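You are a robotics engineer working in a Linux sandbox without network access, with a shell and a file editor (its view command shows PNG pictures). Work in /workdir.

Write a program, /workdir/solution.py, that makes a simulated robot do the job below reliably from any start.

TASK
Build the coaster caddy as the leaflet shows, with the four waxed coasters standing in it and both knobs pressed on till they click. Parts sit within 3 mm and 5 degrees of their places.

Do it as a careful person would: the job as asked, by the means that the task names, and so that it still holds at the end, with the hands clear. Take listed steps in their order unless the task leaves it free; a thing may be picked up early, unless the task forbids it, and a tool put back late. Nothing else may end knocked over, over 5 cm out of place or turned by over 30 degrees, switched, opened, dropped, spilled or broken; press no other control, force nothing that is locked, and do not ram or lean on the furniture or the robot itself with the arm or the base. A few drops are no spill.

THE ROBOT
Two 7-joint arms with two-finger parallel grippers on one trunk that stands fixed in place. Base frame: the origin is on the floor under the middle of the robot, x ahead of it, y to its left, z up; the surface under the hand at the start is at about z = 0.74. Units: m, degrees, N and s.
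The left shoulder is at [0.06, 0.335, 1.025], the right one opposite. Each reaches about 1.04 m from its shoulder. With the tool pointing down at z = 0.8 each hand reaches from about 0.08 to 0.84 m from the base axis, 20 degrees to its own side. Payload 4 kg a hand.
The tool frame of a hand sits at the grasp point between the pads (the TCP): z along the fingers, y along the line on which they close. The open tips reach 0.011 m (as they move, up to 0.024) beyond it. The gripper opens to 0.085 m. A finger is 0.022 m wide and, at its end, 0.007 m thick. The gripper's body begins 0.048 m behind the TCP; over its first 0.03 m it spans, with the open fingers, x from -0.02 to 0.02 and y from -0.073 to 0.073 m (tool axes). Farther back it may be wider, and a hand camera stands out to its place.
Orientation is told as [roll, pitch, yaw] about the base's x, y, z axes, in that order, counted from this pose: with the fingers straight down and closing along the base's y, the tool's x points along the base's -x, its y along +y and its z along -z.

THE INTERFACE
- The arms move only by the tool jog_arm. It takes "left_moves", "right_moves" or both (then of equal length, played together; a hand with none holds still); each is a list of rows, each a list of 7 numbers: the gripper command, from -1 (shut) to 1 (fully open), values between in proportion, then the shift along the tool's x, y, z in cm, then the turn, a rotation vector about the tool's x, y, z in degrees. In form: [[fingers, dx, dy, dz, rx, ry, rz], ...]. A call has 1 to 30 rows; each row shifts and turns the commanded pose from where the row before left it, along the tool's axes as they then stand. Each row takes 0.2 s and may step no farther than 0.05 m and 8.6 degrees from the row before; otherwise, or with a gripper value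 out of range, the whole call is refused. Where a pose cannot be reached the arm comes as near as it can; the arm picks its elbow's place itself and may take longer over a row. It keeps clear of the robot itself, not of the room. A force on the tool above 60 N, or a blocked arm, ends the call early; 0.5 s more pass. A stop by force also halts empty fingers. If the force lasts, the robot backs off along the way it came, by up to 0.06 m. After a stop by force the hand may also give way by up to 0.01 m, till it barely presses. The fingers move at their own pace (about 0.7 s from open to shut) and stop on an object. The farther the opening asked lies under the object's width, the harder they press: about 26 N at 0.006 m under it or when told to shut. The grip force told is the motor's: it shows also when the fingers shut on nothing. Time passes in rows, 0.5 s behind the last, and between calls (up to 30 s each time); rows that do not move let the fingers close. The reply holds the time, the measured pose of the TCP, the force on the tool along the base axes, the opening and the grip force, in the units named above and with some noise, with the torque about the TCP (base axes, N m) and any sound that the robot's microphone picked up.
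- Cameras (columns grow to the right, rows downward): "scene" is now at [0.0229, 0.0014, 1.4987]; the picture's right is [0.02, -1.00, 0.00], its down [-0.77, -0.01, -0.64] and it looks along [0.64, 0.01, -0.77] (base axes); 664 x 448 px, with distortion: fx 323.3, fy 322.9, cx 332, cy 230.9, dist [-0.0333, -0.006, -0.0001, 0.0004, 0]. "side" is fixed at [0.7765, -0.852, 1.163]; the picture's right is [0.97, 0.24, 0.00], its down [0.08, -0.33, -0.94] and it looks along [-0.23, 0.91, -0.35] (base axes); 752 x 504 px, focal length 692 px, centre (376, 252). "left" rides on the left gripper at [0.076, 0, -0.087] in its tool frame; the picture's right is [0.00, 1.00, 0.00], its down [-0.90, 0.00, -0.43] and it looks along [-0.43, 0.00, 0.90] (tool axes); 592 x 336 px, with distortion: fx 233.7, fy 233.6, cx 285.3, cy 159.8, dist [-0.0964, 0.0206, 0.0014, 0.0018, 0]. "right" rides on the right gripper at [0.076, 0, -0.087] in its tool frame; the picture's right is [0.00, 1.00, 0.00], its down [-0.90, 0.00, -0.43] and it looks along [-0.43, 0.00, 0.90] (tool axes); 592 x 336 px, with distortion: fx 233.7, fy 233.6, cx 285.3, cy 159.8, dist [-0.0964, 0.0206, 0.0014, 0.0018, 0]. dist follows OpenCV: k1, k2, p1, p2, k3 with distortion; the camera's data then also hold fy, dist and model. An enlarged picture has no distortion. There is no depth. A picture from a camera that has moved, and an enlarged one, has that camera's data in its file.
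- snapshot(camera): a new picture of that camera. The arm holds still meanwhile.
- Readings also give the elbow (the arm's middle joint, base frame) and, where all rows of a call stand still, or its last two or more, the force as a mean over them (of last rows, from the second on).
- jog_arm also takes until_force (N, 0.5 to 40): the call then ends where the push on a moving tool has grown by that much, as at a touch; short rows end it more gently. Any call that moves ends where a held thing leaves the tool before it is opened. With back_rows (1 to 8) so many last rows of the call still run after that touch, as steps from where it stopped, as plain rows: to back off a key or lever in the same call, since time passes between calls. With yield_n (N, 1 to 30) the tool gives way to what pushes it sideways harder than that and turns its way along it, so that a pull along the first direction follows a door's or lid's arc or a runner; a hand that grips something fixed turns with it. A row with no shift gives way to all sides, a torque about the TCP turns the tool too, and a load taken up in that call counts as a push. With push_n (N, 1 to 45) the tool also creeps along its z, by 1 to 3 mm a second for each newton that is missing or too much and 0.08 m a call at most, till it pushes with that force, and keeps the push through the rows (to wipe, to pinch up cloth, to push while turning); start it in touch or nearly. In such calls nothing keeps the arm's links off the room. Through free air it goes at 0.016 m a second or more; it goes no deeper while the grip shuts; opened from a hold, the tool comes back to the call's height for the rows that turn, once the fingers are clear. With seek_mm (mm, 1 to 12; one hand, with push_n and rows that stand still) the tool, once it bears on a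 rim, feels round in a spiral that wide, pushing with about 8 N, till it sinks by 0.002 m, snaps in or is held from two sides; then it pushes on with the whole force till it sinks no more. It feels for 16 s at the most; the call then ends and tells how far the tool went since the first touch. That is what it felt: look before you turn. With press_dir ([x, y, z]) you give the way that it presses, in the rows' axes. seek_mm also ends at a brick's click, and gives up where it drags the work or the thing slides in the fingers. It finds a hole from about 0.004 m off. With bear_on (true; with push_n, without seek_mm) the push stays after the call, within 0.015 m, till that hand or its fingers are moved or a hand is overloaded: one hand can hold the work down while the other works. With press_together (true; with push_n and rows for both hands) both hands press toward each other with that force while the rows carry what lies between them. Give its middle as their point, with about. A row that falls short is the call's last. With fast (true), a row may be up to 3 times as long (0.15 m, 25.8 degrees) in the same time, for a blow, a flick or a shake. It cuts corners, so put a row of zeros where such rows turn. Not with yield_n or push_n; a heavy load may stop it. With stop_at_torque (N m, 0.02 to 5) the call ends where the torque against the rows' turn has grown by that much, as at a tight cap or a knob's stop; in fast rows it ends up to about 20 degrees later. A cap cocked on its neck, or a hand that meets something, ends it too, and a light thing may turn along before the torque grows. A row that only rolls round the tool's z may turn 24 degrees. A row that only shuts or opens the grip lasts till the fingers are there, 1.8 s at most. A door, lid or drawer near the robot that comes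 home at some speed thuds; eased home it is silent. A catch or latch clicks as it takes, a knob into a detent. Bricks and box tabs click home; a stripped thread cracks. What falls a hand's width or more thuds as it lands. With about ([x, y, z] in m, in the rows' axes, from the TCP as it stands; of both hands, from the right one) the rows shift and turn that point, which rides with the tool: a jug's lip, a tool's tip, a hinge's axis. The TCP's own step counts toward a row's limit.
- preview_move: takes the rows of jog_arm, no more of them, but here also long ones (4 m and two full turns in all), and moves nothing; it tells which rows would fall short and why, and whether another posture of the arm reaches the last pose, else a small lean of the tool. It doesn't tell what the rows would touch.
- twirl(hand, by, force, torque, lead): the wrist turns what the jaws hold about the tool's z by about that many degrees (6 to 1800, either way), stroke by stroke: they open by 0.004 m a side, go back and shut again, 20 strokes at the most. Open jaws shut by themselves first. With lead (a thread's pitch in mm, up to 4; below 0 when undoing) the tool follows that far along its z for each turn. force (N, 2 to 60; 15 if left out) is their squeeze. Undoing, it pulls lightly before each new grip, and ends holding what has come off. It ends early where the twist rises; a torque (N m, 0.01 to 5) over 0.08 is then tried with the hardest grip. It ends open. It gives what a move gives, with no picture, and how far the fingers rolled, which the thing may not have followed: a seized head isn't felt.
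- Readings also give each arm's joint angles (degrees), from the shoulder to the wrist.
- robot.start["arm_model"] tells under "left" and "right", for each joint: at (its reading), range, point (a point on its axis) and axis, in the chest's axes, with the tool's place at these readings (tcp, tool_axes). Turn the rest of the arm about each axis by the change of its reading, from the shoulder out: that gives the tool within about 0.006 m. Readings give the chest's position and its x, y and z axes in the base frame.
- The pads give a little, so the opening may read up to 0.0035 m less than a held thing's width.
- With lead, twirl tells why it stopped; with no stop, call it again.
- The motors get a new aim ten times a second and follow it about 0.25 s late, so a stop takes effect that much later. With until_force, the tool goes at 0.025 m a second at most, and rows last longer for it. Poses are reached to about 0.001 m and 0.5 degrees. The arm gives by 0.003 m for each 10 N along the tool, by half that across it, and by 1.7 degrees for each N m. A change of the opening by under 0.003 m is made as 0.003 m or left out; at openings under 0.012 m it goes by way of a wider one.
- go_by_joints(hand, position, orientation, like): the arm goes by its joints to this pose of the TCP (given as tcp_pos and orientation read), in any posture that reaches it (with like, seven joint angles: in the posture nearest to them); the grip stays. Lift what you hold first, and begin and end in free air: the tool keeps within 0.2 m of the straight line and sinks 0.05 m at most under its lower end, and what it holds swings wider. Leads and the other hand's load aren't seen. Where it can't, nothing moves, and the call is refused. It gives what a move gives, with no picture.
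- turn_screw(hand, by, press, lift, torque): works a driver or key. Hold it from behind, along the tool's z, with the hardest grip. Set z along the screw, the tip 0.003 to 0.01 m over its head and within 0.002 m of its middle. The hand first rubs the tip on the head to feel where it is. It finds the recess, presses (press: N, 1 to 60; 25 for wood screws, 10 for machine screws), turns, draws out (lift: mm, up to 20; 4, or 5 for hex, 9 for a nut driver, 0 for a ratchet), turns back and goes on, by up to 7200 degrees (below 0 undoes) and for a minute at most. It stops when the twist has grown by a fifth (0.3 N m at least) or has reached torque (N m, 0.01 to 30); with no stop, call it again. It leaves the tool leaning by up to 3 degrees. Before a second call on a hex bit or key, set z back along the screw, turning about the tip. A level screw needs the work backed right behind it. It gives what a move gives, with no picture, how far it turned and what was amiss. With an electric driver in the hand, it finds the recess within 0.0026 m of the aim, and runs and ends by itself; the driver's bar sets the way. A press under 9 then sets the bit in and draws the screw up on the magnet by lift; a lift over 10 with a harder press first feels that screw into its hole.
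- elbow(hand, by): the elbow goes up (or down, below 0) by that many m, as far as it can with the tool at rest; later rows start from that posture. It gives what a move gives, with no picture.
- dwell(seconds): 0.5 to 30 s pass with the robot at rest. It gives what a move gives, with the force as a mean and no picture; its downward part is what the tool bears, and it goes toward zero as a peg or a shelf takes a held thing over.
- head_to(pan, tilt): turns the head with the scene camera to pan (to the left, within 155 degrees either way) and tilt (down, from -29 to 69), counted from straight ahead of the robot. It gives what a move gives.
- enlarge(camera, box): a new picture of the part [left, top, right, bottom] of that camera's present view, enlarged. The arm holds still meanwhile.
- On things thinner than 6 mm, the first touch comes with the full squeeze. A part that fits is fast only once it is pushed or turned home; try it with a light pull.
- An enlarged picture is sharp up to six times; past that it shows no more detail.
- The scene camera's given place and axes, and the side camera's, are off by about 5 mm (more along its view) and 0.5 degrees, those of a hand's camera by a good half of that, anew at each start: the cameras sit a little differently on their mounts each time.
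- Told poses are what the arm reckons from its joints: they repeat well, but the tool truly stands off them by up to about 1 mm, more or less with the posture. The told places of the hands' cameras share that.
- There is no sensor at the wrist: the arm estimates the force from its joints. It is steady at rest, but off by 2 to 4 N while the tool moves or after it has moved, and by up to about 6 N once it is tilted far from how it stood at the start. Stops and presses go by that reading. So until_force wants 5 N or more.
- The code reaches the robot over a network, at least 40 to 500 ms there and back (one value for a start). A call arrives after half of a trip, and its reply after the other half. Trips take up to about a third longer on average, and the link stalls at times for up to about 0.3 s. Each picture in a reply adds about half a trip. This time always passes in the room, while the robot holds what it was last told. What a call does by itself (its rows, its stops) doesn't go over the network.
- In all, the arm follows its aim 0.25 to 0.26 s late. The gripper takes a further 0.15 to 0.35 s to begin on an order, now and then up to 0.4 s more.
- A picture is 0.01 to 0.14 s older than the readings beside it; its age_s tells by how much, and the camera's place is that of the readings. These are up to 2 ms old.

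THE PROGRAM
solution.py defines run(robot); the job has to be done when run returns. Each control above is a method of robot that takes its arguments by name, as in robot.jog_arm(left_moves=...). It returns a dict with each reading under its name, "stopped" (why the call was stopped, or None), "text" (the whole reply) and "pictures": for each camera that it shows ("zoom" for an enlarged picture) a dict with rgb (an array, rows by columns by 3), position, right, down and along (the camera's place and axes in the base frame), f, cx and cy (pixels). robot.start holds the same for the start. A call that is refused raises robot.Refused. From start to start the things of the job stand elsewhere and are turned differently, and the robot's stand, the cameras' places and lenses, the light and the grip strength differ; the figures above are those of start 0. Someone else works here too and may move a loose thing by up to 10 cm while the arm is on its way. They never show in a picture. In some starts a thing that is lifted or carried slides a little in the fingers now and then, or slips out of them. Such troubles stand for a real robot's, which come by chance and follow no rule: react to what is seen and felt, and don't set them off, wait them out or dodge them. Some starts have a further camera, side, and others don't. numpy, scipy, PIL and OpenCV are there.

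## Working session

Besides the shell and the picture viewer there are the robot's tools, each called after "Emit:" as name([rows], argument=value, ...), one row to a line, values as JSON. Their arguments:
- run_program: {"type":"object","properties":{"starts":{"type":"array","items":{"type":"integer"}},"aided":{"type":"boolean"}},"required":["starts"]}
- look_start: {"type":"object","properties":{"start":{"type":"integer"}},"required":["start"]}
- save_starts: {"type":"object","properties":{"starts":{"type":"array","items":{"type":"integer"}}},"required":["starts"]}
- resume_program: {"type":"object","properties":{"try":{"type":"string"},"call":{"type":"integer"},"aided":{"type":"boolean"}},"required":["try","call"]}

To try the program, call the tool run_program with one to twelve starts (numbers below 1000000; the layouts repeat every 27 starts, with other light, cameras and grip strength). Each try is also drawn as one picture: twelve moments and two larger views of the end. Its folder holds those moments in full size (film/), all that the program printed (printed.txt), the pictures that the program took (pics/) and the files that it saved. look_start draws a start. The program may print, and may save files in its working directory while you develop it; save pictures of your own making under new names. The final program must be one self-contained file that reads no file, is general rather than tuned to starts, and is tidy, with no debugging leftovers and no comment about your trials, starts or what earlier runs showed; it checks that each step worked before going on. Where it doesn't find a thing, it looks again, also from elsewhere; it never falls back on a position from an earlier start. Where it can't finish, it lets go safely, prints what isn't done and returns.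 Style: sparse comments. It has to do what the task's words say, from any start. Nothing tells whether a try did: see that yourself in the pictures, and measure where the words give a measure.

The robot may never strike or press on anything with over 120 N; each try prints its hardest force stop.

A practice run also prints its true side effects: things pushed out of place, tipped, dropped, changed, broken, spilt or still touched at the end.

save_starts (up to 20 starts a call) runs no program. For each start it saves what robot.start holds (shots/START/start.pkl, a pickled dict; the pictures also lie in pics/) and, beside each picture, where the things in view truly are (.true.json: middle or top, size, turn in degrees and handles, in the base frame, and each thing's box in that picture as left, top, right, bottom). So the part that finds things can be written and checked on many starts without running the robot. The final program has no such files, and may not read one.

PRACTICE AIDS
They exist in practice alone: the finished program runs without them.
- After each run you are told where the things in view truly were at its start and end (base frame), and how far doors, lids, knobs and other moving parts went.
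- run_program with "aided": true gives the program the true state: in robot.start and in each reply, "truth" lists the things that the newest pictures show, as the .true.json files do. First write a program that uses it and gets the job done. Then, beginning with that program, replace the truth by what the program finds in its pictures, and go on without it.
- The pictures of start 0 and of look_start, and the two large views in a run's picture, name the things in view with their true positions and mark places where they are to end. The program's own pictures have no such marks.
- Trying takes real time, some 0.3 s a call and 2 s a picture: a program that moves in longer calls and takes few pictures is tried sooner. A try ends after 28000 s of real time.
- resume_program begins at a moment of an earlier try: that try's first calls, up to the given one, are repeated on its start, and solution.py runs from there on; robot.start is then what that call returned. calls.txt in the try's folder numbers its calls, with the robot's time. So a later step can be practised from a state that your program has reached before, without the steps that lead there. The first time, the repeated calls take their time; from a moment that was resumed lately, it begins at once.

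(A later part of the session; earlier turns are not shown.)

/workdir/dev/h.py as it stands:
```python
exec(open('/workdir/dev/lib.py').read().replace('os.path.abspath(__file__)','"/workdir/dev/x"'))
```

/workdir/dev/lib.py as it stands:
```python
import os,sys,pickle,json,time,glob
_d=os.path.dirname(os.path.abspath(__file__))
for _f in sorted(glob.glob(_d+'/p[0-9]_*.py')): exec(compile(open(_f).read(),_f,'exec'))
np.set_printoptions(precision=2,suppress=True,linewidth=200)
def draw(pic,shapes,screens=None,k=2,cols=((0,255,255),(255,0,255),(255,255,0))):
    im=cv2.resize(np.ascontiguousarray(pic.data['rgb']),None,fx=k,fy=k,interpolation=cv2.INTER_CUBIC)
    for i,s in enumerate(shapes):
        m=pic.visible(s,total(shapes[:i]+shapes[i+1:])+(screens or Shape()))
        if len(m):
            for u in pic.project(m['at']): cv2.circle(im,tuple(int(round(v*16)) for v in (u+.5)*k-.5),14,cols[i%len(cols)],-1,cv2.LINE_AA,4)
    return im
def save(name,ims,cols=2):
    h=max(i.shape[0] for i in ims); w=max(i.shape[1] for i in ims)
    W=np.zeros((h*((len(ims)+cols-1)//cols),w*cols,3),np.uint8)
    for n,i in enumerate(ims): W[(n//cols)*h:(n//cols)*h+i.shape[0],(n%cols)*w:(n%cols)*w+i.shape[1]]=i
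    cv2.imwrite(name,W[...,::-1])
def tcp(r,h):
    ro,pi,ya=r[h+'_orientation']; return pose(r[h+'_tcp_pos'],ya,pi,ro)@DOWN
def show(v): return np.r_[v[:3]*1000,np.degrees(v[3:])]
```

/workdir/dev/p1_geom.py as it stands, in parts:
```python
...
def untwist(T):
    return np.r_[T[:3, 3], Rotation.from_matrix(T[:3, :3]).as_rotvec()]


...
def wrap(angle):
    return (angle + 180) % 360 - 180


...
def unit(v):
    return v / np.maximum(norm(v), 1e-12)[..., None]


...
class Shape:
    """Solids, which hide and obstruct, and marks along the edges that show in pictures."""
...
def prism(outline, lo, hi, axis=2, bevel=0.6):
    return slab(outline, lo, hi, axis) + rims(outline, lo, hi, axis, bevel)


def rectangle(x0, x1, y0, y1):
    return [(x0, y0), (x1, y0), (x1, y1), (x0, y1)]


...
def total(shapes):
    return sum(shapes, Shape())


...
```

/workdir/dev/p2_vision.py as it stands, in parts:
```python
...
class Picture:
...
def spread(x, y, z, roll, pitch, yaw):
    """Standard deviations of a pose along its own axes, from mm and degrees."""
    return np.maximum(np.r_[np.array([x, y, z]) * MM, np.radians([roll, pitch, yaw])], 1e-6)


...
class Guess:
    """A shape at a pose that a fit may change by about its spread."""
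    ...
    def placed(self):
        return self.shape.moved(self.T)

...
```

```bash
cd /workdir; cat > tmp/a.py <<'E'
exec(open('dev/h.py').read())
ims=[]
for s in (0,1,2,3,4,5):
    st=pickle.load(open(f'shots/{s}/start.pkl','rb'))
    for h in ('left','right'):
        im=st['pictures'][h]['rgb']
        ims.append(cv2.resize(im[130:336,150:420],None,fx=2,fy=2,interpolation=cv2.INTER_CUBIC))
save('tmp/a.png',ims,3)
print(st.keys()); print(st['arm_model']); print({k:v for k,v in st['pictures']['left'].items() if k!='rgb'})
for s in range(27):
    st=pickle.load(open(f'shots/{s}/start.pkl','rb'))
    print(s,st['chest position'],st['left_tcp_pos'],st['right_tcp_pos'],st['left_orientation'],st['right_orientation'],st['head pan, tilt'],list(st['pictures']))
E
python3 tmp/a.py
```

```text
dict_keys(['stopped', 'text', 'clock', 'left_tcp_pos', 'left_orientation', 'left_force', 'left_moment', 'left_gripper_width', 'left_grip_force', 'left_joint angles', 'left_elbow', 'right_tcp_pos', 'right_orientation', 'right_force', 'right_moment', 'right_gripper_width', 'right_grip_force', 'right_joint angles', 'right_elbow', 'chest position', 'chest axes', 'head pan, tilt', 'pictures', 'arm_model'])
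{'left': {'at': [8.57, 35.62, -31.02, 73.08, 18.03, 76.06, 140.89], 'range': [[-175.0, 175.0], [-126.0, 126.0], [-175.0, 175.0], [2.0, 145.0], [-175.0, 175.0], [-117.0, 117.0], [-175.0, 175.0]], 'point': [[0.06, 0.33, -0.1284], [0.0608, 0.3353, 0.0], [0.1829, 0.3234, 0.171], [0.3006, 0.3001, 0.3439], [0.4542, 0.1675, 0.2956], [0.5338, 0.1026, 0.2701], [0.5337, 0.1025, 0.1027]], 'axis': [[0.0, 0.0, -1.0], [0.1489, 0.9888, 0.0], [0.5759, -0.0867, 0.8129], [0.5419, 0.785, -0.3002], [0.7532, -0.6121, -0.2409], [0.6307, 0.776, 0.0002], [0.0001, 0.0002, -1.0]], 'slides': [False, False, False, False, False, False, False], 'tcp': [0.5338, 0.1025, -0.0394], 'tool_axes': [[-1.0, -0.0002, -0.0001], [-0.0002, 1.0, 0.0002], [0.0001, 0.0002, -1.0]]}, 'right': {'at': [-38.9, 33.07, -79.15, 84.77, 32.48, 88.4, 140.81], 'range': [[-175.0, 175.0], [-126.0, 126.0], [-175.0, 175.0], [2.0, 145.0], [-175.0, 175.0], [-117.0, 117.0], [-175.0, 175.0]], 'point': [[0.06, -0.33, -0.1284], [0.0566, -0.3342, 0.0], [0.142, -0.4112, 0.1763], [0.228, -0.4791, 0.356], [0.3862, -0.3433, 0.354], [0.4682, -0.2763, 0.3513], [0.4685, -0.2761, 0.1838]], 'axis': [[0.0, 0.0, 1.0], [0.628, 0.7782, 0.0], [-0.4247, 0.3427, -0.838], [-0.5223, 0.6633, 0.536], [-0.7751, -0.6313, 0.0259], [-0.6315, 0.7754, -0.0011], [-0.0023, -0.0005, 1.0]], 'slides': [False, False, False, False, False, False, False], 'tcp': [0.4688, -0.276, 0.0418], 'tool_axes': [[-1.0, 0.0004, -0.0023], [0.0004, 1.0, 0.0005], [0.0023, 0.0005, -1.0]]}}
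{'position': array([0.46, 0.1 , 1.07]), 'right': array([-0.,  1.,  0.]), 'down': array([0.9 , 0.  , 0.43]), 'along': array([ 0.43,  0.  , -0.9 ]), 'f': 233.7, 'cx': 285.3, 'cy': 159.8, 'fy': 233.6, 'dist': array([-0.1 ,  0.02,  0.  ,  0.  ,  0.  ]), 'model': 'radial', 'age_s': 0.115}
0 [-0.0001, 0.0001, 1.0248] [0.4324, 0.1563, 1.0744] [0.5145, -0.1744, 1.0431] [0.0, 0.0, 0.0] [0.0, -0.1, 0.0] [1.0, 50.4] ['scene', 'right', 'left', 'side']
1 [-0.0, 0.0001, 1.0249] [0.4155, 0.1966, 1.078] [0.4921, -0.2302, 0.9868] [0.0, 0.0, 0.0] [0.0, 0.0, 0.1] [-3.8, 58.5] ['scene', 'right', 'left', 'side']
2 [0.0002, -0.0002, 1.0247] [0.4199, 0.1881, 1.0889] [0.5323, -0.2727, 0.9997] [0.0, -0.1, 0.1] [0.0, -0.1, 0.0] [4.2, 50.4] ['scene', 'right', 'left', 'side']
3 [-0.0001, -0.0001, 1.0247] [0.4891, 0.3066, 0.9806] [0.5252, -0.1376, 1.0024] [0.0, -0.1, 0.1] [0.1, 0.0, 0.1] [1.2, 55.7] ['scene', 'right', 'left', 'side']
4 [-0.0, -0.0001, 1.0248] [0.4812, 0.2526, 1.0428] [0.4975, -0.218, 1.0125] [0.0, 0.0, 0.1] [0.1, 0.0, 0.1] [-16.7, 53.2] ['scene', 'right', 'left', 'side']
5 [-0.0001, 0.0001, 1.0248] [0.5337, 0.1027, 0.9854] [0.469, -0.2757, 1.0665] [0.0, 0.0, 0.0] [0.0, -0.1, 0.0] [-13.0, 61.5] ['scene', 'right', 'left', 'side']
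6 [-0.0001, 0.0001, 1.0248] [0.4829, 0.2492, 1.0537] [0.4376, -0.1433, 1.0516] [0.0, -0.1, 0.0] [0.1, 0.0, -0.1] [-13.3, 60.2] ['scene', 'right', 'left', 'side']
7 [-0.0001, -0.0, 1.0248] [0.4224, 0.1814, 1.0896] [0.4888, -0.2372, 1.0619] [0.0, 0.0, 0.1] [0.0, -0.1, 0.0] [-14.5, 59.7] ['scene', 'right', 'left', 'side']
8 [0.0001, 0.0, 1.0251] [0.3762, 0.0113, 1.0391] [0.5616, -0.5008, 0.9844] [0.0, -0.1, 0.1] [0.0, -0.1, 0.0] [-17.5, 60.8] ['scene', 'right', 'left', 'side']
9 [-0.0001, 0.0001, 1.0248] [0.4904, 0.2344, 1.0569] [0.5027, -0.2039, 0.9806] [0.0, 0.0, 0.0] [0.0, 0.1, 0.1] [-12.4, 61.6] ['scene', 'right', 'left', 'side']
10 [0.0001, 0.0, 1.0248] [0.4726, 0.2684, 1.0235] [0.4473, -0.1062, 1.0852] [0.0, 0.0, 0.1] [0.0, 0.0, 0.0] [4.3, 56.9] ['scene', 'right', 'left', 'side']
11 [0.0001, 0.0001, 1.0248] [0.4911, 0.2327, 1.0508] [0.5147, -0.1736, 1.0179] [0.0, -0.1, 0.0] [0.1, 0.0, 0.0] [-0.9, 55.6] ['scene', 'right', 'left', 'side']
12 [0.0, 0.0, 1.025] [0.4251, 0.1768, 1.0841] [0.463, -0.2841, 1.0803] [0.0, -0.1, 0.1] [0.1, -0.1, 0.0] [-12.4, 59.4] ['scene', 'right', 'left', 'side']
13 [-0.0, -0.0001, 1.0247] [0.5144, 0.1764, 0.9894] [0.418, -0.1919, 1.0845] [-0.1, 0.0, 0.1] [0.1, -0.1, 0.0] [-6.6, 66.3] ['scene', 'right', 'left', 'side']
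14 [0.0001, 0.0, 1.0249] [0.5221, 0.1522, 0.9962] [0.4994, -0.2159, 1.0469] [-0.1, -0.1, 0.1] [0.1, -0.1, 0.0] [-7.5, 51.4] ['scene', 'right', 'left', 'side']
15 [-0.0, 0.0001, 1.0247] [0.3752, 0.0244, 1.0063] [0.4789, -0.4049, 1.0141] [0.0, 0.0, -0.1] [0.0, -0.1, 0.0] [-31.5, 61.7] ['scene', 'right', 'left', 'side']
16 [-0.0, 0.0, 1.0248] [0.4568, 0.0519, 1.0156] [0.5735, -0.4468, 0.9802] [0.0, 0.0, 0.1] [0.0, 0.0, 0.1] [-10.0, 58.5] ['scene', 'right', 'left', 'side']
17 [-0.0001, -0.0, 1.0247] [0.4433, 0.314, 1.0606] [0.4317, -0.1575, 1.083] [-0.1, 0.0, -0.1] [0.0, 0.0, 0.0] [6.6, 53.2] ['scene', 'right', 'left', 'side']
18 [-0.0001, -0.0, 1.0249] [0.4287, 0.1662, 1.088] [0.4622, -0.2861, 1.0163] [-0.1, 0.0, 0.1] [0.0, -0.1, 0.0] [-12.1, 58.6] ['scene', 'right', 'left', 'side']
19 [0.0001, 0.0001, 1.0248] [0.5021, 0.2084, 1.0071] [0.501, -0.2089, 0.9956] [0.0, -0.1, 0.0] [-0.2, 0.1, 0.3] [2.5, 46.2] ['scene', 'right', 'left', 'side']
20 [-0.0001, 0.0, 1.0248] [0.4369, 0.1447, 1.076] [0.4659, -0.2804, 1.0163] [0.0, -0.1, 0.0] [0.0, -0.1, 0.0] [-0.2, 67.4] ['scene', 'right', 'left', 'side']
21 [0.0001, -0.0, 1.0247] [0.376, -0.0046, 1.0372] [0.4663, -0.5901, 1.0389] [0.0, 0.0, 0.0] [0.1, 0.1, 0.0] [-24.4, 61.6] ['scene', 'right', 'left', 'side']
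22 [0.0, 0.0, 1.0249] [0.4937, 0.2277, 1.0403] [0.504, -0.2033, 1.0295] [0.0, -0.1, 0.0] [0.0, -0.1, 0.0] [7.8, 51.8] ['scene', 'right', 'left', 'side']
23 [-0.0003, 0.0001, 1.0249] [0.4126, 0.2029, 1.0793] [0.494, -0.2265, 1.0013] [0.1, 0.1, 0.0] [0.0, 0.0, 0.0] [-6.6, 58.1] ['scene', 'right', 'left', 'side']
24 [0.0, -0.0, 1.0248] [0.4906, 0.2333, 1.0396] [0.4905, -0.234, 1.0464] [-0.1, 0.0, -0.1] [0.0, -0.1, 0.0] [-14.4, 60.3] ['scene', 'right', 'left', 'side']
25 [0.0001, -0.0, 1.0246] [0.5004, 0.2113, 0.9973] [0.5012, -0.21, 1.0017] [0.0, 0.1, 0.0] [0.0, 0.0, 0.0] [-3.3, 56.7] ['scene', 'right', 'left', 'side']
26 [-0.0, -0.0001, 1.0248] [0.4465, 0.1099, 1.0511] [0.4751, -0.3798, 1.031] [-0.1, 0.0, 0.0] [0.0, 0.1, -0.2] [-24.8, 59.3] ['scene', 'right', 'left', 'side']
```

View /workdir/tmp/a.png

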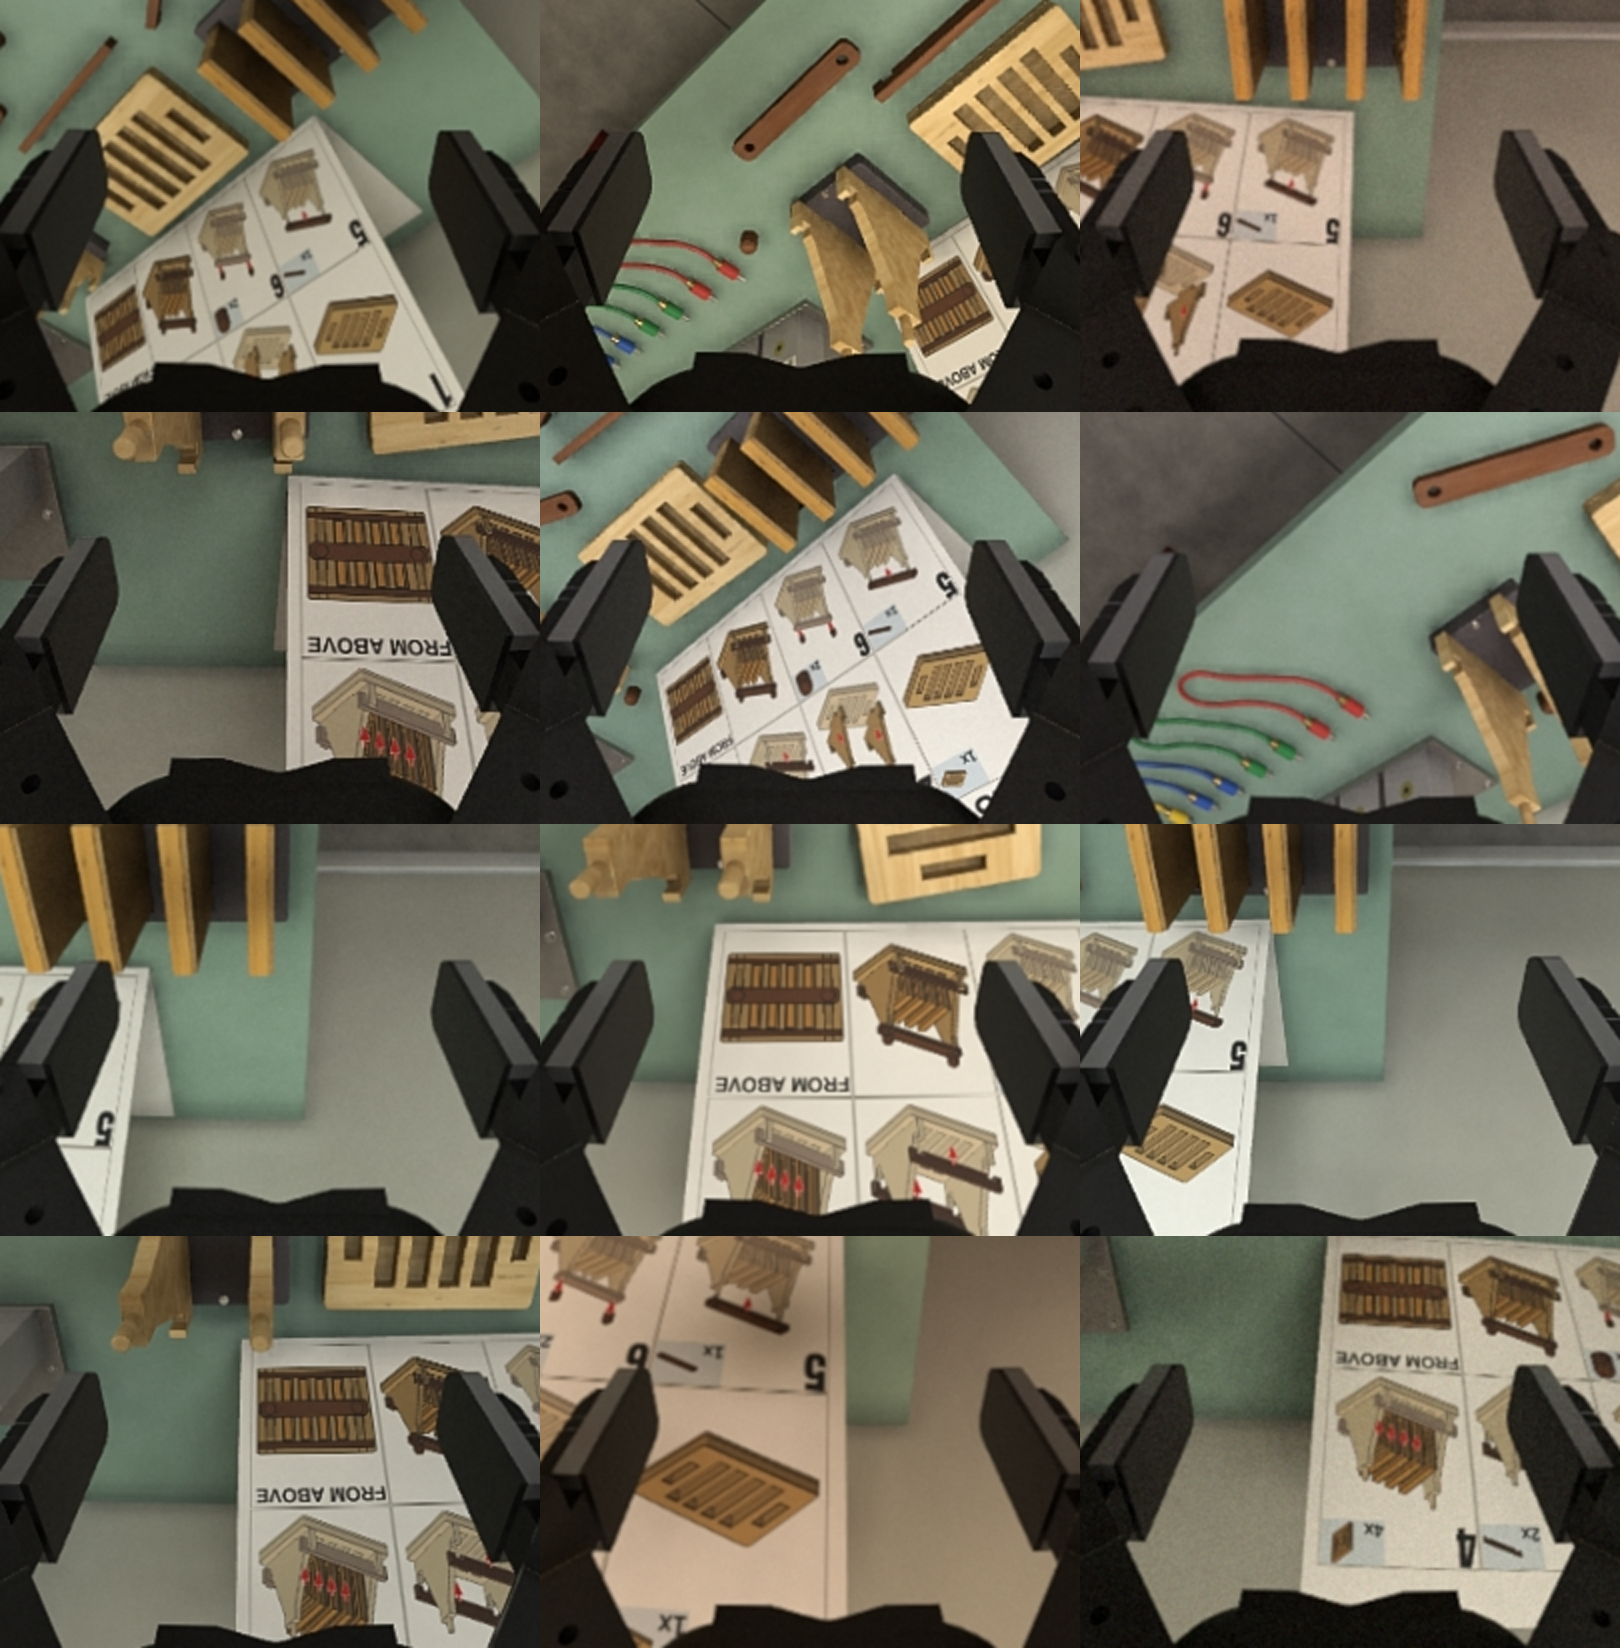

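```bash
cd /workdir; cat > tmp/a.py <<'E'
exec(open('dev/h.py').read())
def pads(opening):
    y=opening/2/MM; z=np.sqrt(57**2-(y-5)**2)-57
    sh=total(prism(rectangle(lo,lo+6.5,z-13.5,z+24),-11,11,0,0.0) for lo in (y,-y-6.5))
    m=sh.marks
    keep=(m['at'][:,0]>0.0105)|(abs(m['at'][:,1])<(y+.1)*MM)&(m['at'][:,2]>(z-2)*MM)
    return Shape(sh.solids,[m[keep]])
ims=[];res=[]
for s in range(27):
    st=pickle.load(open(f'shots/{s}/start.pkl','rb'))
    for h in ('left','right'):
        p=Picture(st['pictures'][h]); T=tcp(st,h)
        g=Guess(pads(st[h+'_gripper_width']),T,spread(0,0,0,0,0,0))
        mount=Guess(Shape(),np.eye(4),spread(2.5,2.5,3,.3,.3,.3))
        fit([p],[g],reach=0.005,mount=mount)
        res.append(np.r_[show(untwist(mount.T)),g.support])
        print(s,h,res[-1],show(mount.error))
        if s<3: ims.append(draw(p,[g.placed()],k=4)[600:1344,600:1700])
res=np.array(res); print(res.mean(0),res.std(0))
save('tmp/a.png',ims,2)
E
python3 tmp/a.py
```

```text
0 left [ 0.67  2.85  1.71 -0.01  0.02  0.01  0.84] [0.69 0.54 0.41 0.28 0.26 0.18]
0 right [ 1.51  0.02 -3.2  -0.04  0.03 -0.15  0.81] [0.68 0.55 0.4  0.26 0.25 0.17]
1 left [ 2.56  1.24 -7.16 -0.07  0.03 -0.12  0.87] [0.72 0.57 0.43 0.28 0.26 0.18]
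1 right [-1.53  2.07 -1.94 -0.07 -0.01  0.1   0.68] [0.69 0.55 0.4  0.27 0.26 0.17]
2 left [ 0.19  2.57 -1.73  0.03  0.04  0.1   0.82] [0.67 0.55 0.41 0.27 0.25 0.18]
2 right [-0.71 -1.65  1.82  0.04  0.01  0.06  0.68] [0.69 0.54 0.41 0.27 0.25 0.18]
3 left [-0.31  0.64 -2.04 -0.04 -0.04  0.01  0.92] [0.71 0.56 0.42 0.28 0.26 0.18]
3 right [-1.43  0.08  1.25  0.04 -0.01 -0.02  0.87] [0.68 0.54 0.41 0.27 0.25 0.18]
4 left [-1.77  1.49  3.06 -0.02  0.07  0.19  0.69] [0.68 0.53 0.4  0.26 0.25 0.17]
4 right [ 0.03  1.28  4.56 -0.02  0.1   0.16  0.69] [0.68 0.52 0.39 0.27 0.26 0.18]
5 left [-1.44  1.96  1.55 -0.09  0.02  0.07  0.84] [0.68 0.54 0.41 0.26 0.26 0.17]
5 right [-0.69  1.29 -1.1  -0.06 -0.02 -0.15  0.85] [0.68 0.54 0.41 0.27 0.25 0.18]
6 left [ 0.2   0.7   5.36  0.02 -0.07 -0.15  0.79] [0.65 0.57 0.48 0.27 0.26 0.19]
6 right [ 2.13 -1.43 -2.45  0.12  0.12 -0.08  0.81] [0.68 0.55 0.41 0.27 0.24 0.18]
7 left [ 0.11  1.69 -2.04  0.02  0.03  0.08  0.73] [0.69 0.55 0.41 0.26 0.26 0.17]
7 right [ 0.32 -2.02  5.48  0.14  0.18  0.23  0.77] [0.67 0.54 0.4  0.27 0.25 0.19]
8 left [-0.17 -1.21 -1.81  0.04  0.03  0.06  0.9 ] [0.67 0.54 0.4  0.27 0.24 0.18]
8 right [ 1.06  0.86  2.47 -0.07 -0.02 -0.24  0.95] [0.68 0.54 0.41 0.27 0.25 0.18]
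9 left [-0.04  1.13 -1.12  0.   -0.04 -0.09  0.66] [0.7  0.55 0.41 0.27 0.25 0.18]
9 right [ 2.81  0.36 -3.36 -0.03  0.04 -0.11  0.71] [0.7  0.56 0.41 0.27 0.25 0.18]
10 left [ 1.09  1.13 -3.79 -0.06 -0.02 -0.03  0.76] [0.71 0.56 0.42 0.27 0.26 0.18]
10 right [ 0.57  2.7   6.31  0.09  0.05 -0.1   0.82] [0.66 0.52 0.4  0.26 0.25 0.17]
11 left [-0.44  0.12 -4.43  0.01 -0.08 -0.03  0.9 ] [0.68 0.56 0.41 0.27 0.25 0.18]
11 right [-1.77 -0.21 -1.57 -0.1  -0.04  0.03  0.82] [0.7  0.56 0.42 0.27 0.26 0.18]
12 left [-0.33  1.31 -1.6  -0.02 -0.06 -0.11  0.82] [0.7  0.55 0.42 0.27 0.26 0.18]
12 right [ 0.43 -0.27  2.99  0.03  0.17  0.17  0.81] [0.67 0.53 0.4  0.27 0.25 0.18]
13 left [-2.2   0.21  3.11  0.03 -0.04  0.06  0.92] [0.69 0.53 0.41 0.27 0.26 0.18]
13 right [ 0.08  0.02 -0.04  0.01  0.12  0.15  0.85] [0.69 0.55 0.42 0.27 0.25 0.18]
14 left [ 1.52 -2.1  -4.91  0.06  0.01  0.03  0.81] [0.69 0.56 0.4  0.27 0.24 0.18]
14 right [-1.87  3.    3.47 -0.04 -0.02  0.09  0.74] [0.69 0.53 0.4  0.27 0.26 0.18]
15 left [-2.15 -0.02  0.67  0.05  0.05  0.19  0.74] [0.67 0.54 0.4  0.27 0.25 0.18]
15 right [ 1.09  4.44  0.82 -0.08 -0.04 -0.06  0.74] [0.69 0.54 0.4  0.27 0.26 0.17]
16 left [-1.9   0.26  1.68  0.03 -0.03  0.01  0.66] [0.68 0.59 0.49 0.28 0.26 0.21]
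16 right [-0.13  1.03 -0.8  -0.03  0.02 -0.01  0.9 ] [0.69 0.55 0.41 0.26 0.25 0.17]
17 left [ 1.4  -0.3  -1.63  0.08 -0.02 -0.03  0.68] [0.69 0.55 0.41 0.27 0.25 0.18]
17 right [-1.28  1.52 -5.11 -0.17 -0.05  0.02  0.84] [0.69 0.58 0.44 0.27 0.25 0.19]
18 left [ 1.22  2.73 -3.44  0.03  0.    0.01  0.82] [0.68 0.55 0.4  0.27 0.25 0.18]
18 right [-1.78 -2.95 -2.59  0.01 -0.03 -0.02  0.89] [0.69 0.56 0.42 0.27 0.25 0.18]
19 left [-3.86 -0.01  0.78 -0.02 -0.22 -0.22  0.79] [0.66 0.54 0.41 0.27 0.25 0.19]
19 right [-1.72  3.85 -0.22 -0.1  -0.04 -0.09  0.82] [0.67 0.54 0.4  0.27 0.25 0.17]
20 left [-2.02  0.66 -1.6  -0.03 -0.11 -0.11  0.87] [0.68 0.55 0.42 0.26 0.25 0.17]
20 right [ 2.45  1.58  5.32 -0.02 -0.02 -0.27  0.95] [0.68 0.54 0.41 0.27 0.26 0.18]
21 left [ 0.58  2.68 -1.01  0.02  0.01  0.02  0.95] [0.64 0.53 0.39 0.26 0.24 0.17]
21 right [ 1.62 -2.11 -7.62  0.05 -0.05 -0.28  0.79] [0.71 0.58 0.44 0.27 0.25 0.2 ]
22 left [ 0.81 -1.47  1.06  0.05  0.02  0.04  0.73] [0.69 0.54 0.4  0.27 0.25 0.18]
22 right [-0.45  2.39 -2.06 -0.08 -0.   -0.03  0.92] [0.7  0.55 0.41 0.27 0.26 0.18]
23 left [-2.78 -0.84  2.07  0.12 -0.09  0.09  0.85] [0.66 0.53 0.4  0.27 0.25 0.18]
23 right [-2.14  0.97 -3.62  0.01 -0.22 -0.33  0.77] [0.68 0.58 0.45 0.27 0.25 0.19]
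24 left [ 0.04 -0.47  0.1   0.06 -0.02 -0.06  0.66] [0.69 0.54 0.41 0.27 0.25 0.18]
24 right [-1.54 -0.58  3.54  0.09 -0.02  0.02  0.79] [0.66 0.52 0.39 0.27 0.24 0.18]
25 left [ 0.82 -1.12 -5.71  0.01 -0.01 -0.08  0.94] [0.71 0.57 0.42 0.27 0.25 0.18]
25 right [ 1.51  1.3   6.96 -0.    0.15  0.26  0.82] [0.67 0.52 0.4  0.27 0.26 0.18]
26 left [ 2.52  1.73 -6.02 -0.04 -0.04 -0.06  0.89] [0.69 0.57 0.42 0.27 0.24 0.18]
26 right [-0.74  1.54  0.78 -0.04  0.03  0.1   0.84] [0.68 0.54 0.4  0.27 0.26 0.17]
[-0.15  0.68 -0.35 -0.   -0.   -0.01  0.81] [1.51 1.56 3.41 0.06 0.07 0.13 0.08]
```

View /workdir/tmp/a.png

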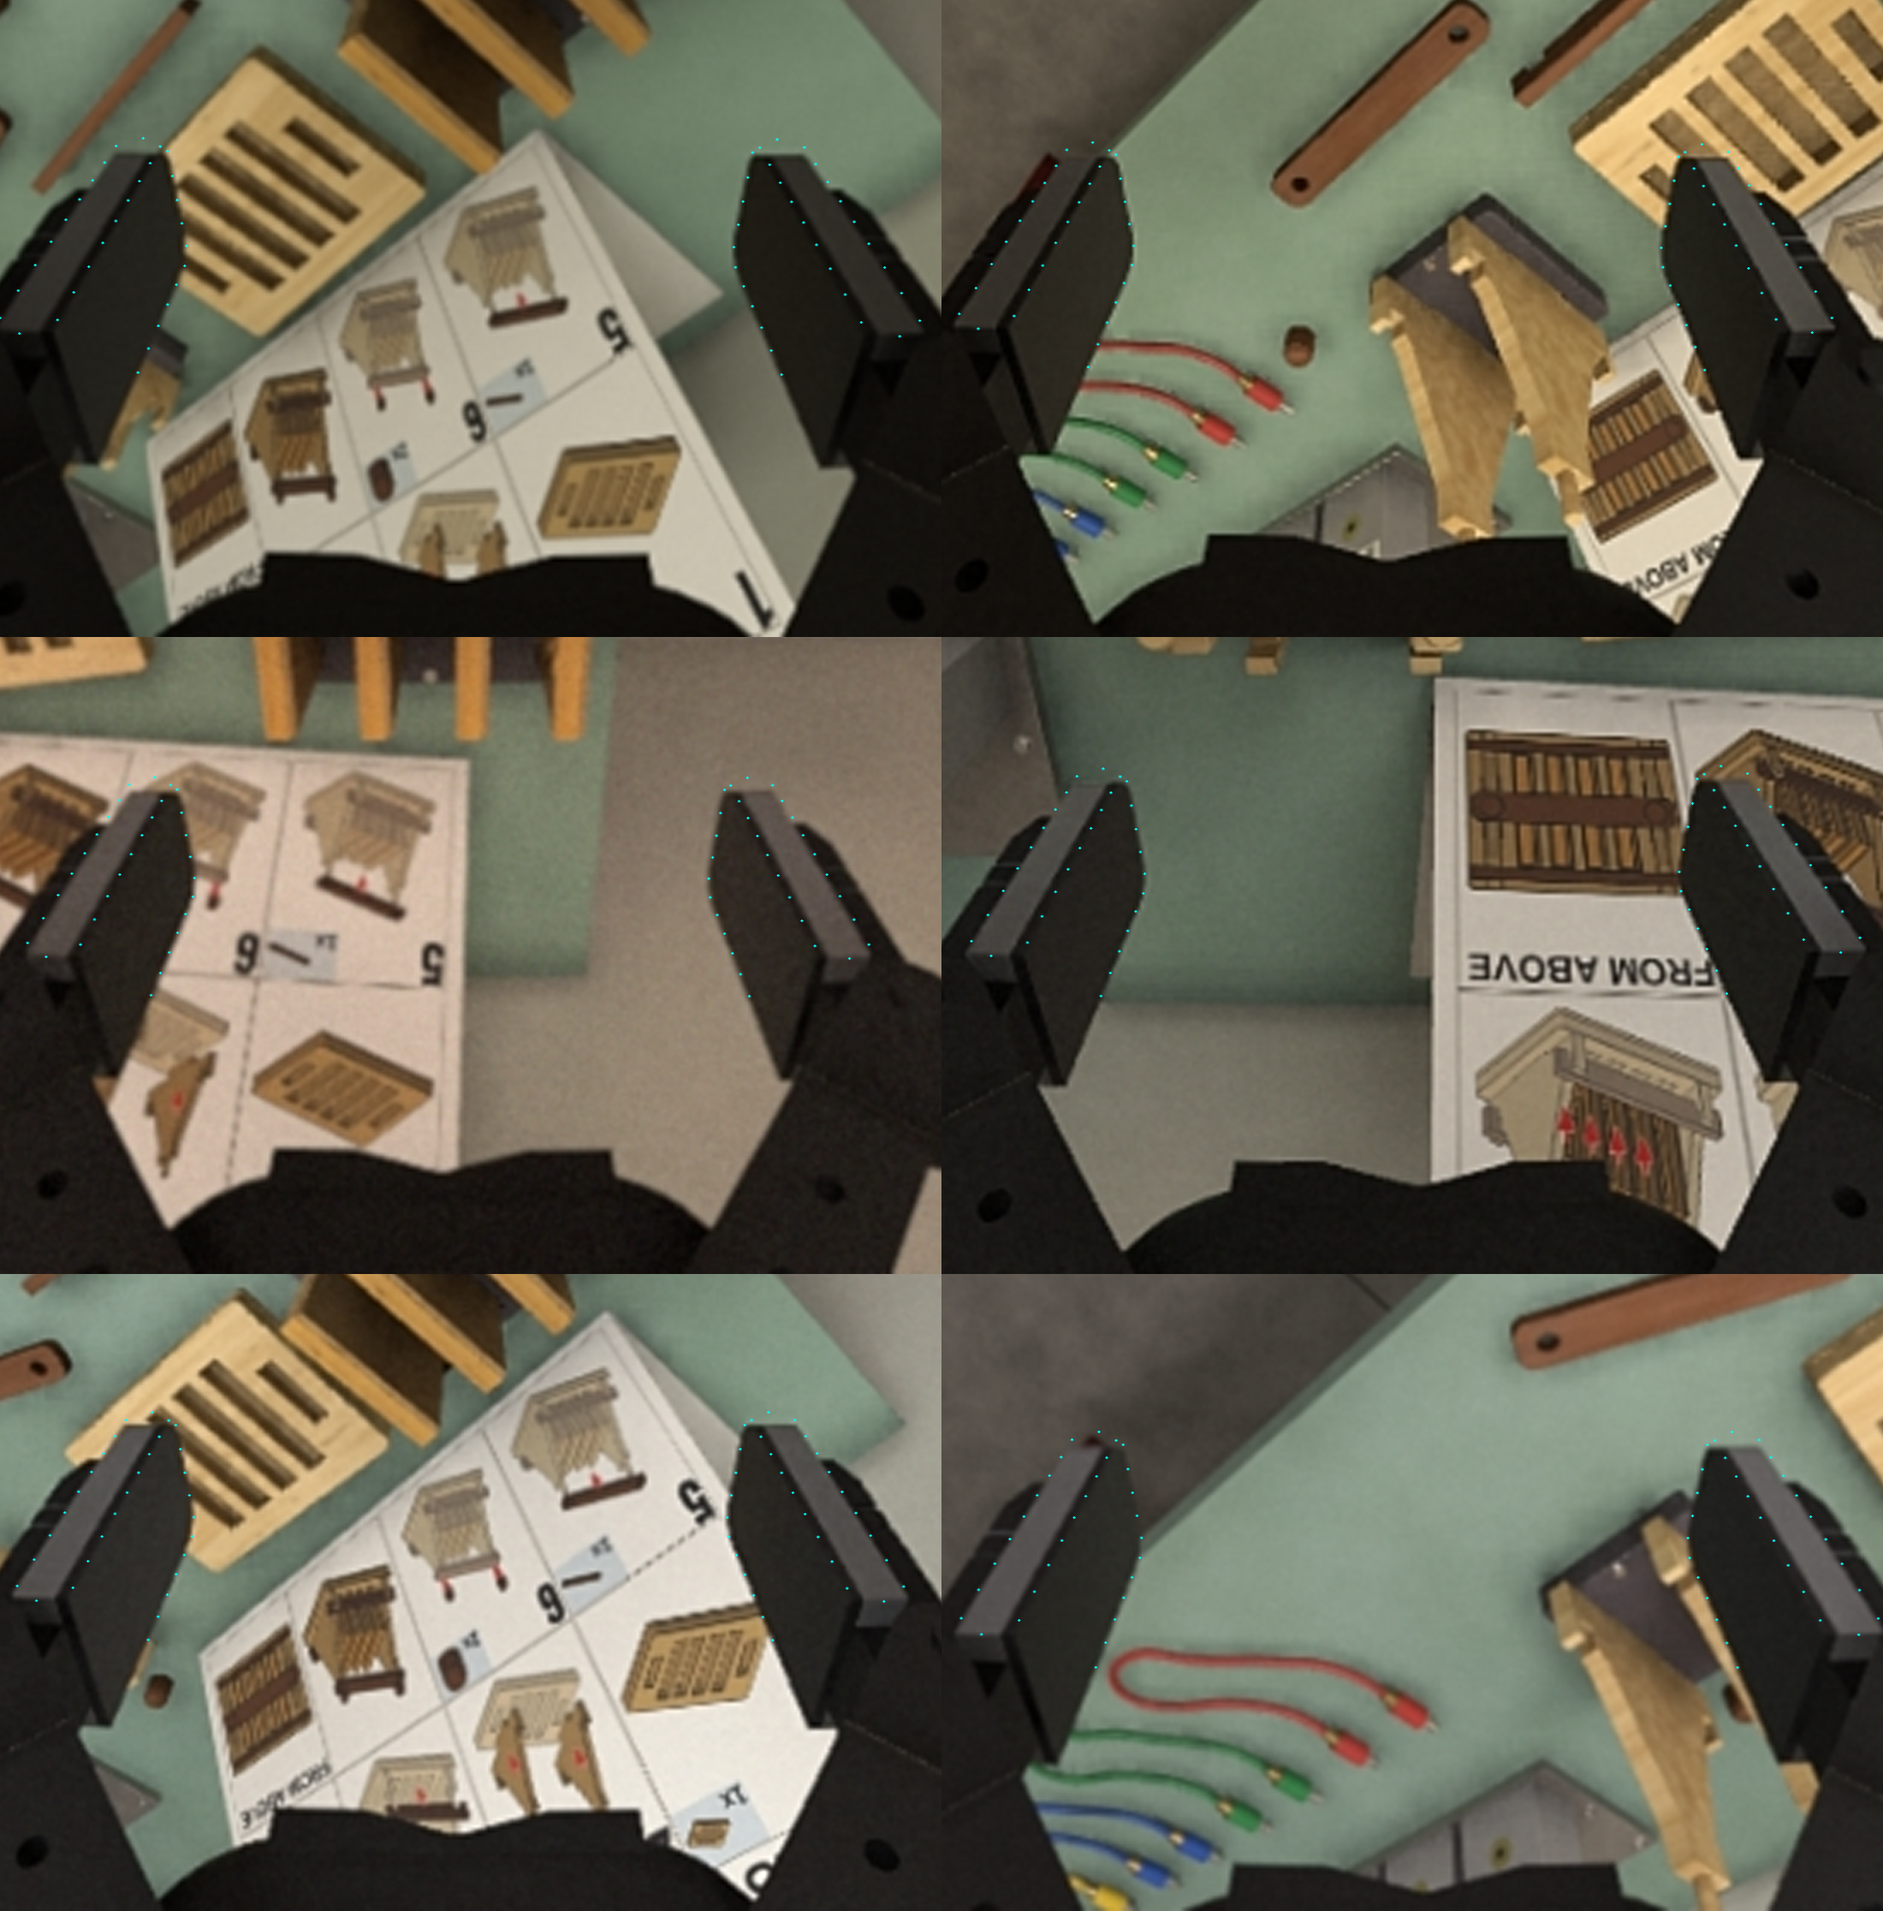

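```bash
cd /workdir; cat > tmp/a.py <<'E'
exec(open('dev/h.py').read())
import matplotlib; matplotlib.use('Agg')
E
python3 tmp/a.py; cat > tmp/a.py <<'E'
exec(open('dev/h.py').read())
def truth(s):
    out=[]
    for f in sorted(glob.glob(f'shots/{s}/pics/*.true.json')):
        for t in json.load(open(f))['things']:
            if not any(u['name']==t['name'] and u['centre']==t['centre'] for u in out): out.append(t)
    return out
names=set()
ims=[]
for s in range(27):
    tr=truth(s); names|={t['name'] for t in tr}
    cs=np.array([t['centre'] for t in tr if t['name']=='waxed coaster']); es=np.array([t['centre'] for t in tr if 'end piece' in t['name']])
    u=unit(es.mean(0)[:2]-cs.mean(0)[:2]); v=np.array([-u[1],u[0]]); o=es.mean(0)[:2]
    loc=lambda c:(int((np.array(c[:2])-o)@u*1000),int((np.array(c[:2])-o)@v*1000))
    print(s,len(cs),len(es),o,'K',[loc(t['centre']) for t in tr if 'knob' in t['name']],'bar',[loc(t['centre']) for t in tr if 'bar' in t['name']],'base',[loc(t['centre']) for t in tr if 'caddy base' in t['name']],'leaf',[(loc(t['centre']),round(wrap(t['yaw']-np.degrees(np.arctan2(u[1],u[0]))))) for t in tr if 'caddy leaflet' in t['name']],'plug',sorted(loc(t['centre']) for t in tr if 'red hose plug' in t['name'])[:1])
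    if s in(0,8,15): print([(t['name'],loc(t['centre']),t.get('size'),t.get('foot_top_z')) for t in tr if 'caddy' not in t['name'] and 'coaster' not in t['name']])
    st=pickle.load(open(f'shots/{s}/start.pkl','rb')); ims.append(st['pictures']['side']['rgb'] if 'side' in st['pictures'] else st['pictures']['scene']['rgb'])
print(names)
save('tmp/a.png',[cv2.resize(pickle.load(open(f'shots/{s}/start.pkl','rb'))['pictures']['scene']['rgb'],None,fx=1,fy=1) for s in (4,8,15,16,21,26,17,19,22)],3)
E
python3 tmp/a.py
```

```text
0 4 2 [ 0.81 -0.12] K [(118, -56), (-193, -192)] bar [(-48, -146)] base [(-201, 8)] leaf [] plug []
[]
1 4 2 [ 0.48 -0.26] K [(148, 14), (5, -101)] bar [(-169, -163)] base [(-176, -8)] leaf [((-242, 202), -3)] plug [(173, -39)]
2 4 2 [ 0.81 -0.12] K [(-68, -30), (18, 105)] bar [(-121, -153)] base [(-221, -3)] leaf [((-248, 198), 1)] plug [(172, -39)]
3 4 2 [ 0.54 -0.2 ] K [(71, -105), (-277, -176)] bar [(-104, -147)] base [(-164, -9)] leaf [((-196, 208), 0)] plug [(173, -40)]
4 4 2 [ 0.54 -0.26] K [(-309, -36), (-54, -156)] bar [(-166, -147)] base [(-166, -6)] leaf [((-224, 189), 1)] plug [(173, -40)]
5 4 2 [ 0.43 -0.35] K [(-81, -106), (97, 32)] bar [(-222, -139)] base [(-179, -7)] leaf [((-263, 196), -4)] plug [(173, -39)]
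6 4 2 [ 0.54 -0.2 ] K [(-98, -59), (118, 58)] bar [(52, -137)] base [(-232, -26)] leaf [((-281, 195), -2)] plug [(173, -40)]
7 4 2 [ 0.48 -0.31] K [(-87, -79), (-14, -112)] bar [(-143, -174)] base [(-213, -24)] leaf [((-222, 194), 4)] plug [(172, -39)]
8 4 2 [ 0.43 -0.35] K [(128, 25), (16, -110)] bar [(89, -186)] base [(-185, -31)] leaf [] plug [(173, -39)]
[('red hose plug', (173, -39), [0.015, 0.015, 0.048], [0.74, 0.755]), ('red hose plug', (226, -39), [0.015, 0.015, 0.048], [0.74, 0.755]), ('green hose plug', (285, -39), [0.015, 0.015, 0.048], [0.74, 0.755]), ('green hose plug', (338, -39), [0.015, 0.015, 0.048], [0.74, 0.755])]
9 4 2 [ 0.54 -0.31] K [(59, 139), (89, -67)] bar [(-180, -156)] base [(-210, -6)] leaf [((-199, 210), 0)] plug [(172, -40)]
10 4 2 [ 0.54 -0.2 ] K [(67, -97), (-39, -137)] bar [(-214, -136)] base [(-189, 10)] leaf [((-221, 214), -1)] plug [(173, -40)]
11 4 2 [ 0.54 -0.2 ] K [(102, -25), (-97, -20)] bar [(-133, -142)] base [(-237, -3)] leaf [((-190, 184), 1)] plug [(173, -40)]
12 4 2 [ 0.43 -0.31] K [(96, -18), (-55, -158)] bar [(-178, -164)] base [(-204, -9)] leaf [((-195, 202), -2)] plug [(172, -39)]
13 4 2 [ 0.43 -0.31] K [(-75, -131), (-226, -200)] bar [(-209, -145)] base [(-171, 14)] leaf [((-249, 211), 1)] plug [(172, -39)]
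14 4 2 [ 0.64 -0.31] K [(57, 113), (-33, -103)] bar [(-151, -141)] base [(-204, -8)] leaf [((-234, 209), 2)] plug [(172, -40)]
15 4 2 [ 0.43 -0.41] K [(84, 11), (88, -184)] bar [(-67, -141)] base [(-190, 0)] leaf [((-216, 208), 1)] plug [(172, -39)]
[('red hose plug', (172, -39), [0.015, 0.015, 0.048], [0.74, 0.755]), ('red hose plug', (226, -39), [0.015, 0.015, 0.048], [0.74, 0.755]), ('green hose plug', (284, -39), [0.015, 0.015, 0.048], [0.74, 0.755])]
16 4 2 [ 0.48 -0.35] K [(15, -186), (0, -137)] bar [(-205, -144)] base [(-147, -37)] leaf [((-186, 194), -2)] plug [(173, -39)]
17 4 2 [ 0.74 -0.05] K [(98, -158), (62, 102)] bar [(60, -108)] base [(-206, 7)] leaf [((-201, 207), -1)] plug []
18 4 2 [ 0.43 -0.31] K [(-4, -130), (26, 121)] bar [(-182, -136)] base [(-167, 18)] leaf [((-260, 215), 0)] plug [(172, -39)]
19 4 2 [ 0.81 -0.12] K [(121, -68), (0, -133)] bar [(-143, -167)] base [(-203, -16)] leaf [((-194, 206), 0)] plug []
20 4 2 [ 0.48 -0.31] K [(-3, -168), (77, 63)] bar [(-247, -126)] base [(-215, 0)] leaf [((-264, 197), 3)] plug [(172, -39)]
21 4 2 [ 0.43 -0.41] K [(89, 115), (-50, -102)] bar [(98, -106)] base [(-208, -57)] leaf [] plug [(172, -39)]
22 4 2 [ 0.81 -0.12] K [(-201, -111), (-24, -151)] bar [(-145, -171)] base [(-173, -4)] leaf [((-170, 197), -4)] plug []
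23 4 2 [ 0.48 -0.26] K [(101, 7), (8, -160)] bar [(-166, -179)] base [(-182, -23)] leaf [((-221, 215), 0)] plug [(173, -39)]
24 4 2 [ 0.43 -0.31] K [(-63, -130), (-8, -134)] bar [(-221, -143)] base [(-213, -3)] leaf [((-227, 198), -3)] plug [(172, -39)]
25 4 2 [ 0.54 -0.31] K [(-29, -108), (-91, -138)] bar [(-237, -159)] base [(-172, -5)] leaf [((-254, 190), -2)] plug [(172, -40)]
26 4 2 [ 0.43 -0.31] K [(-143, -195), (-42, -110)] bar [(90, -115)] base [(-179, 6)] leaf [((-215, 209), 0)] plug [(172, -39)]
{'caddy base', 'green hose plug', 'caddy handle bar', 'caddy end piece', 'red hose plug', 'caddy knob', 'caddy rail', 'waxed coaster', 'red trainer hose', 'coaster caddy leaflet'}Traceback (most recent call last):
  File "/workdir/tmp/a.py", line 2, in <module>
    import matplotlib; matplotlib.use('Agg')
    ^^^^^^^^^^^^^^^^^
ModuleNotFoundError: No module named 'matplotlib'
```

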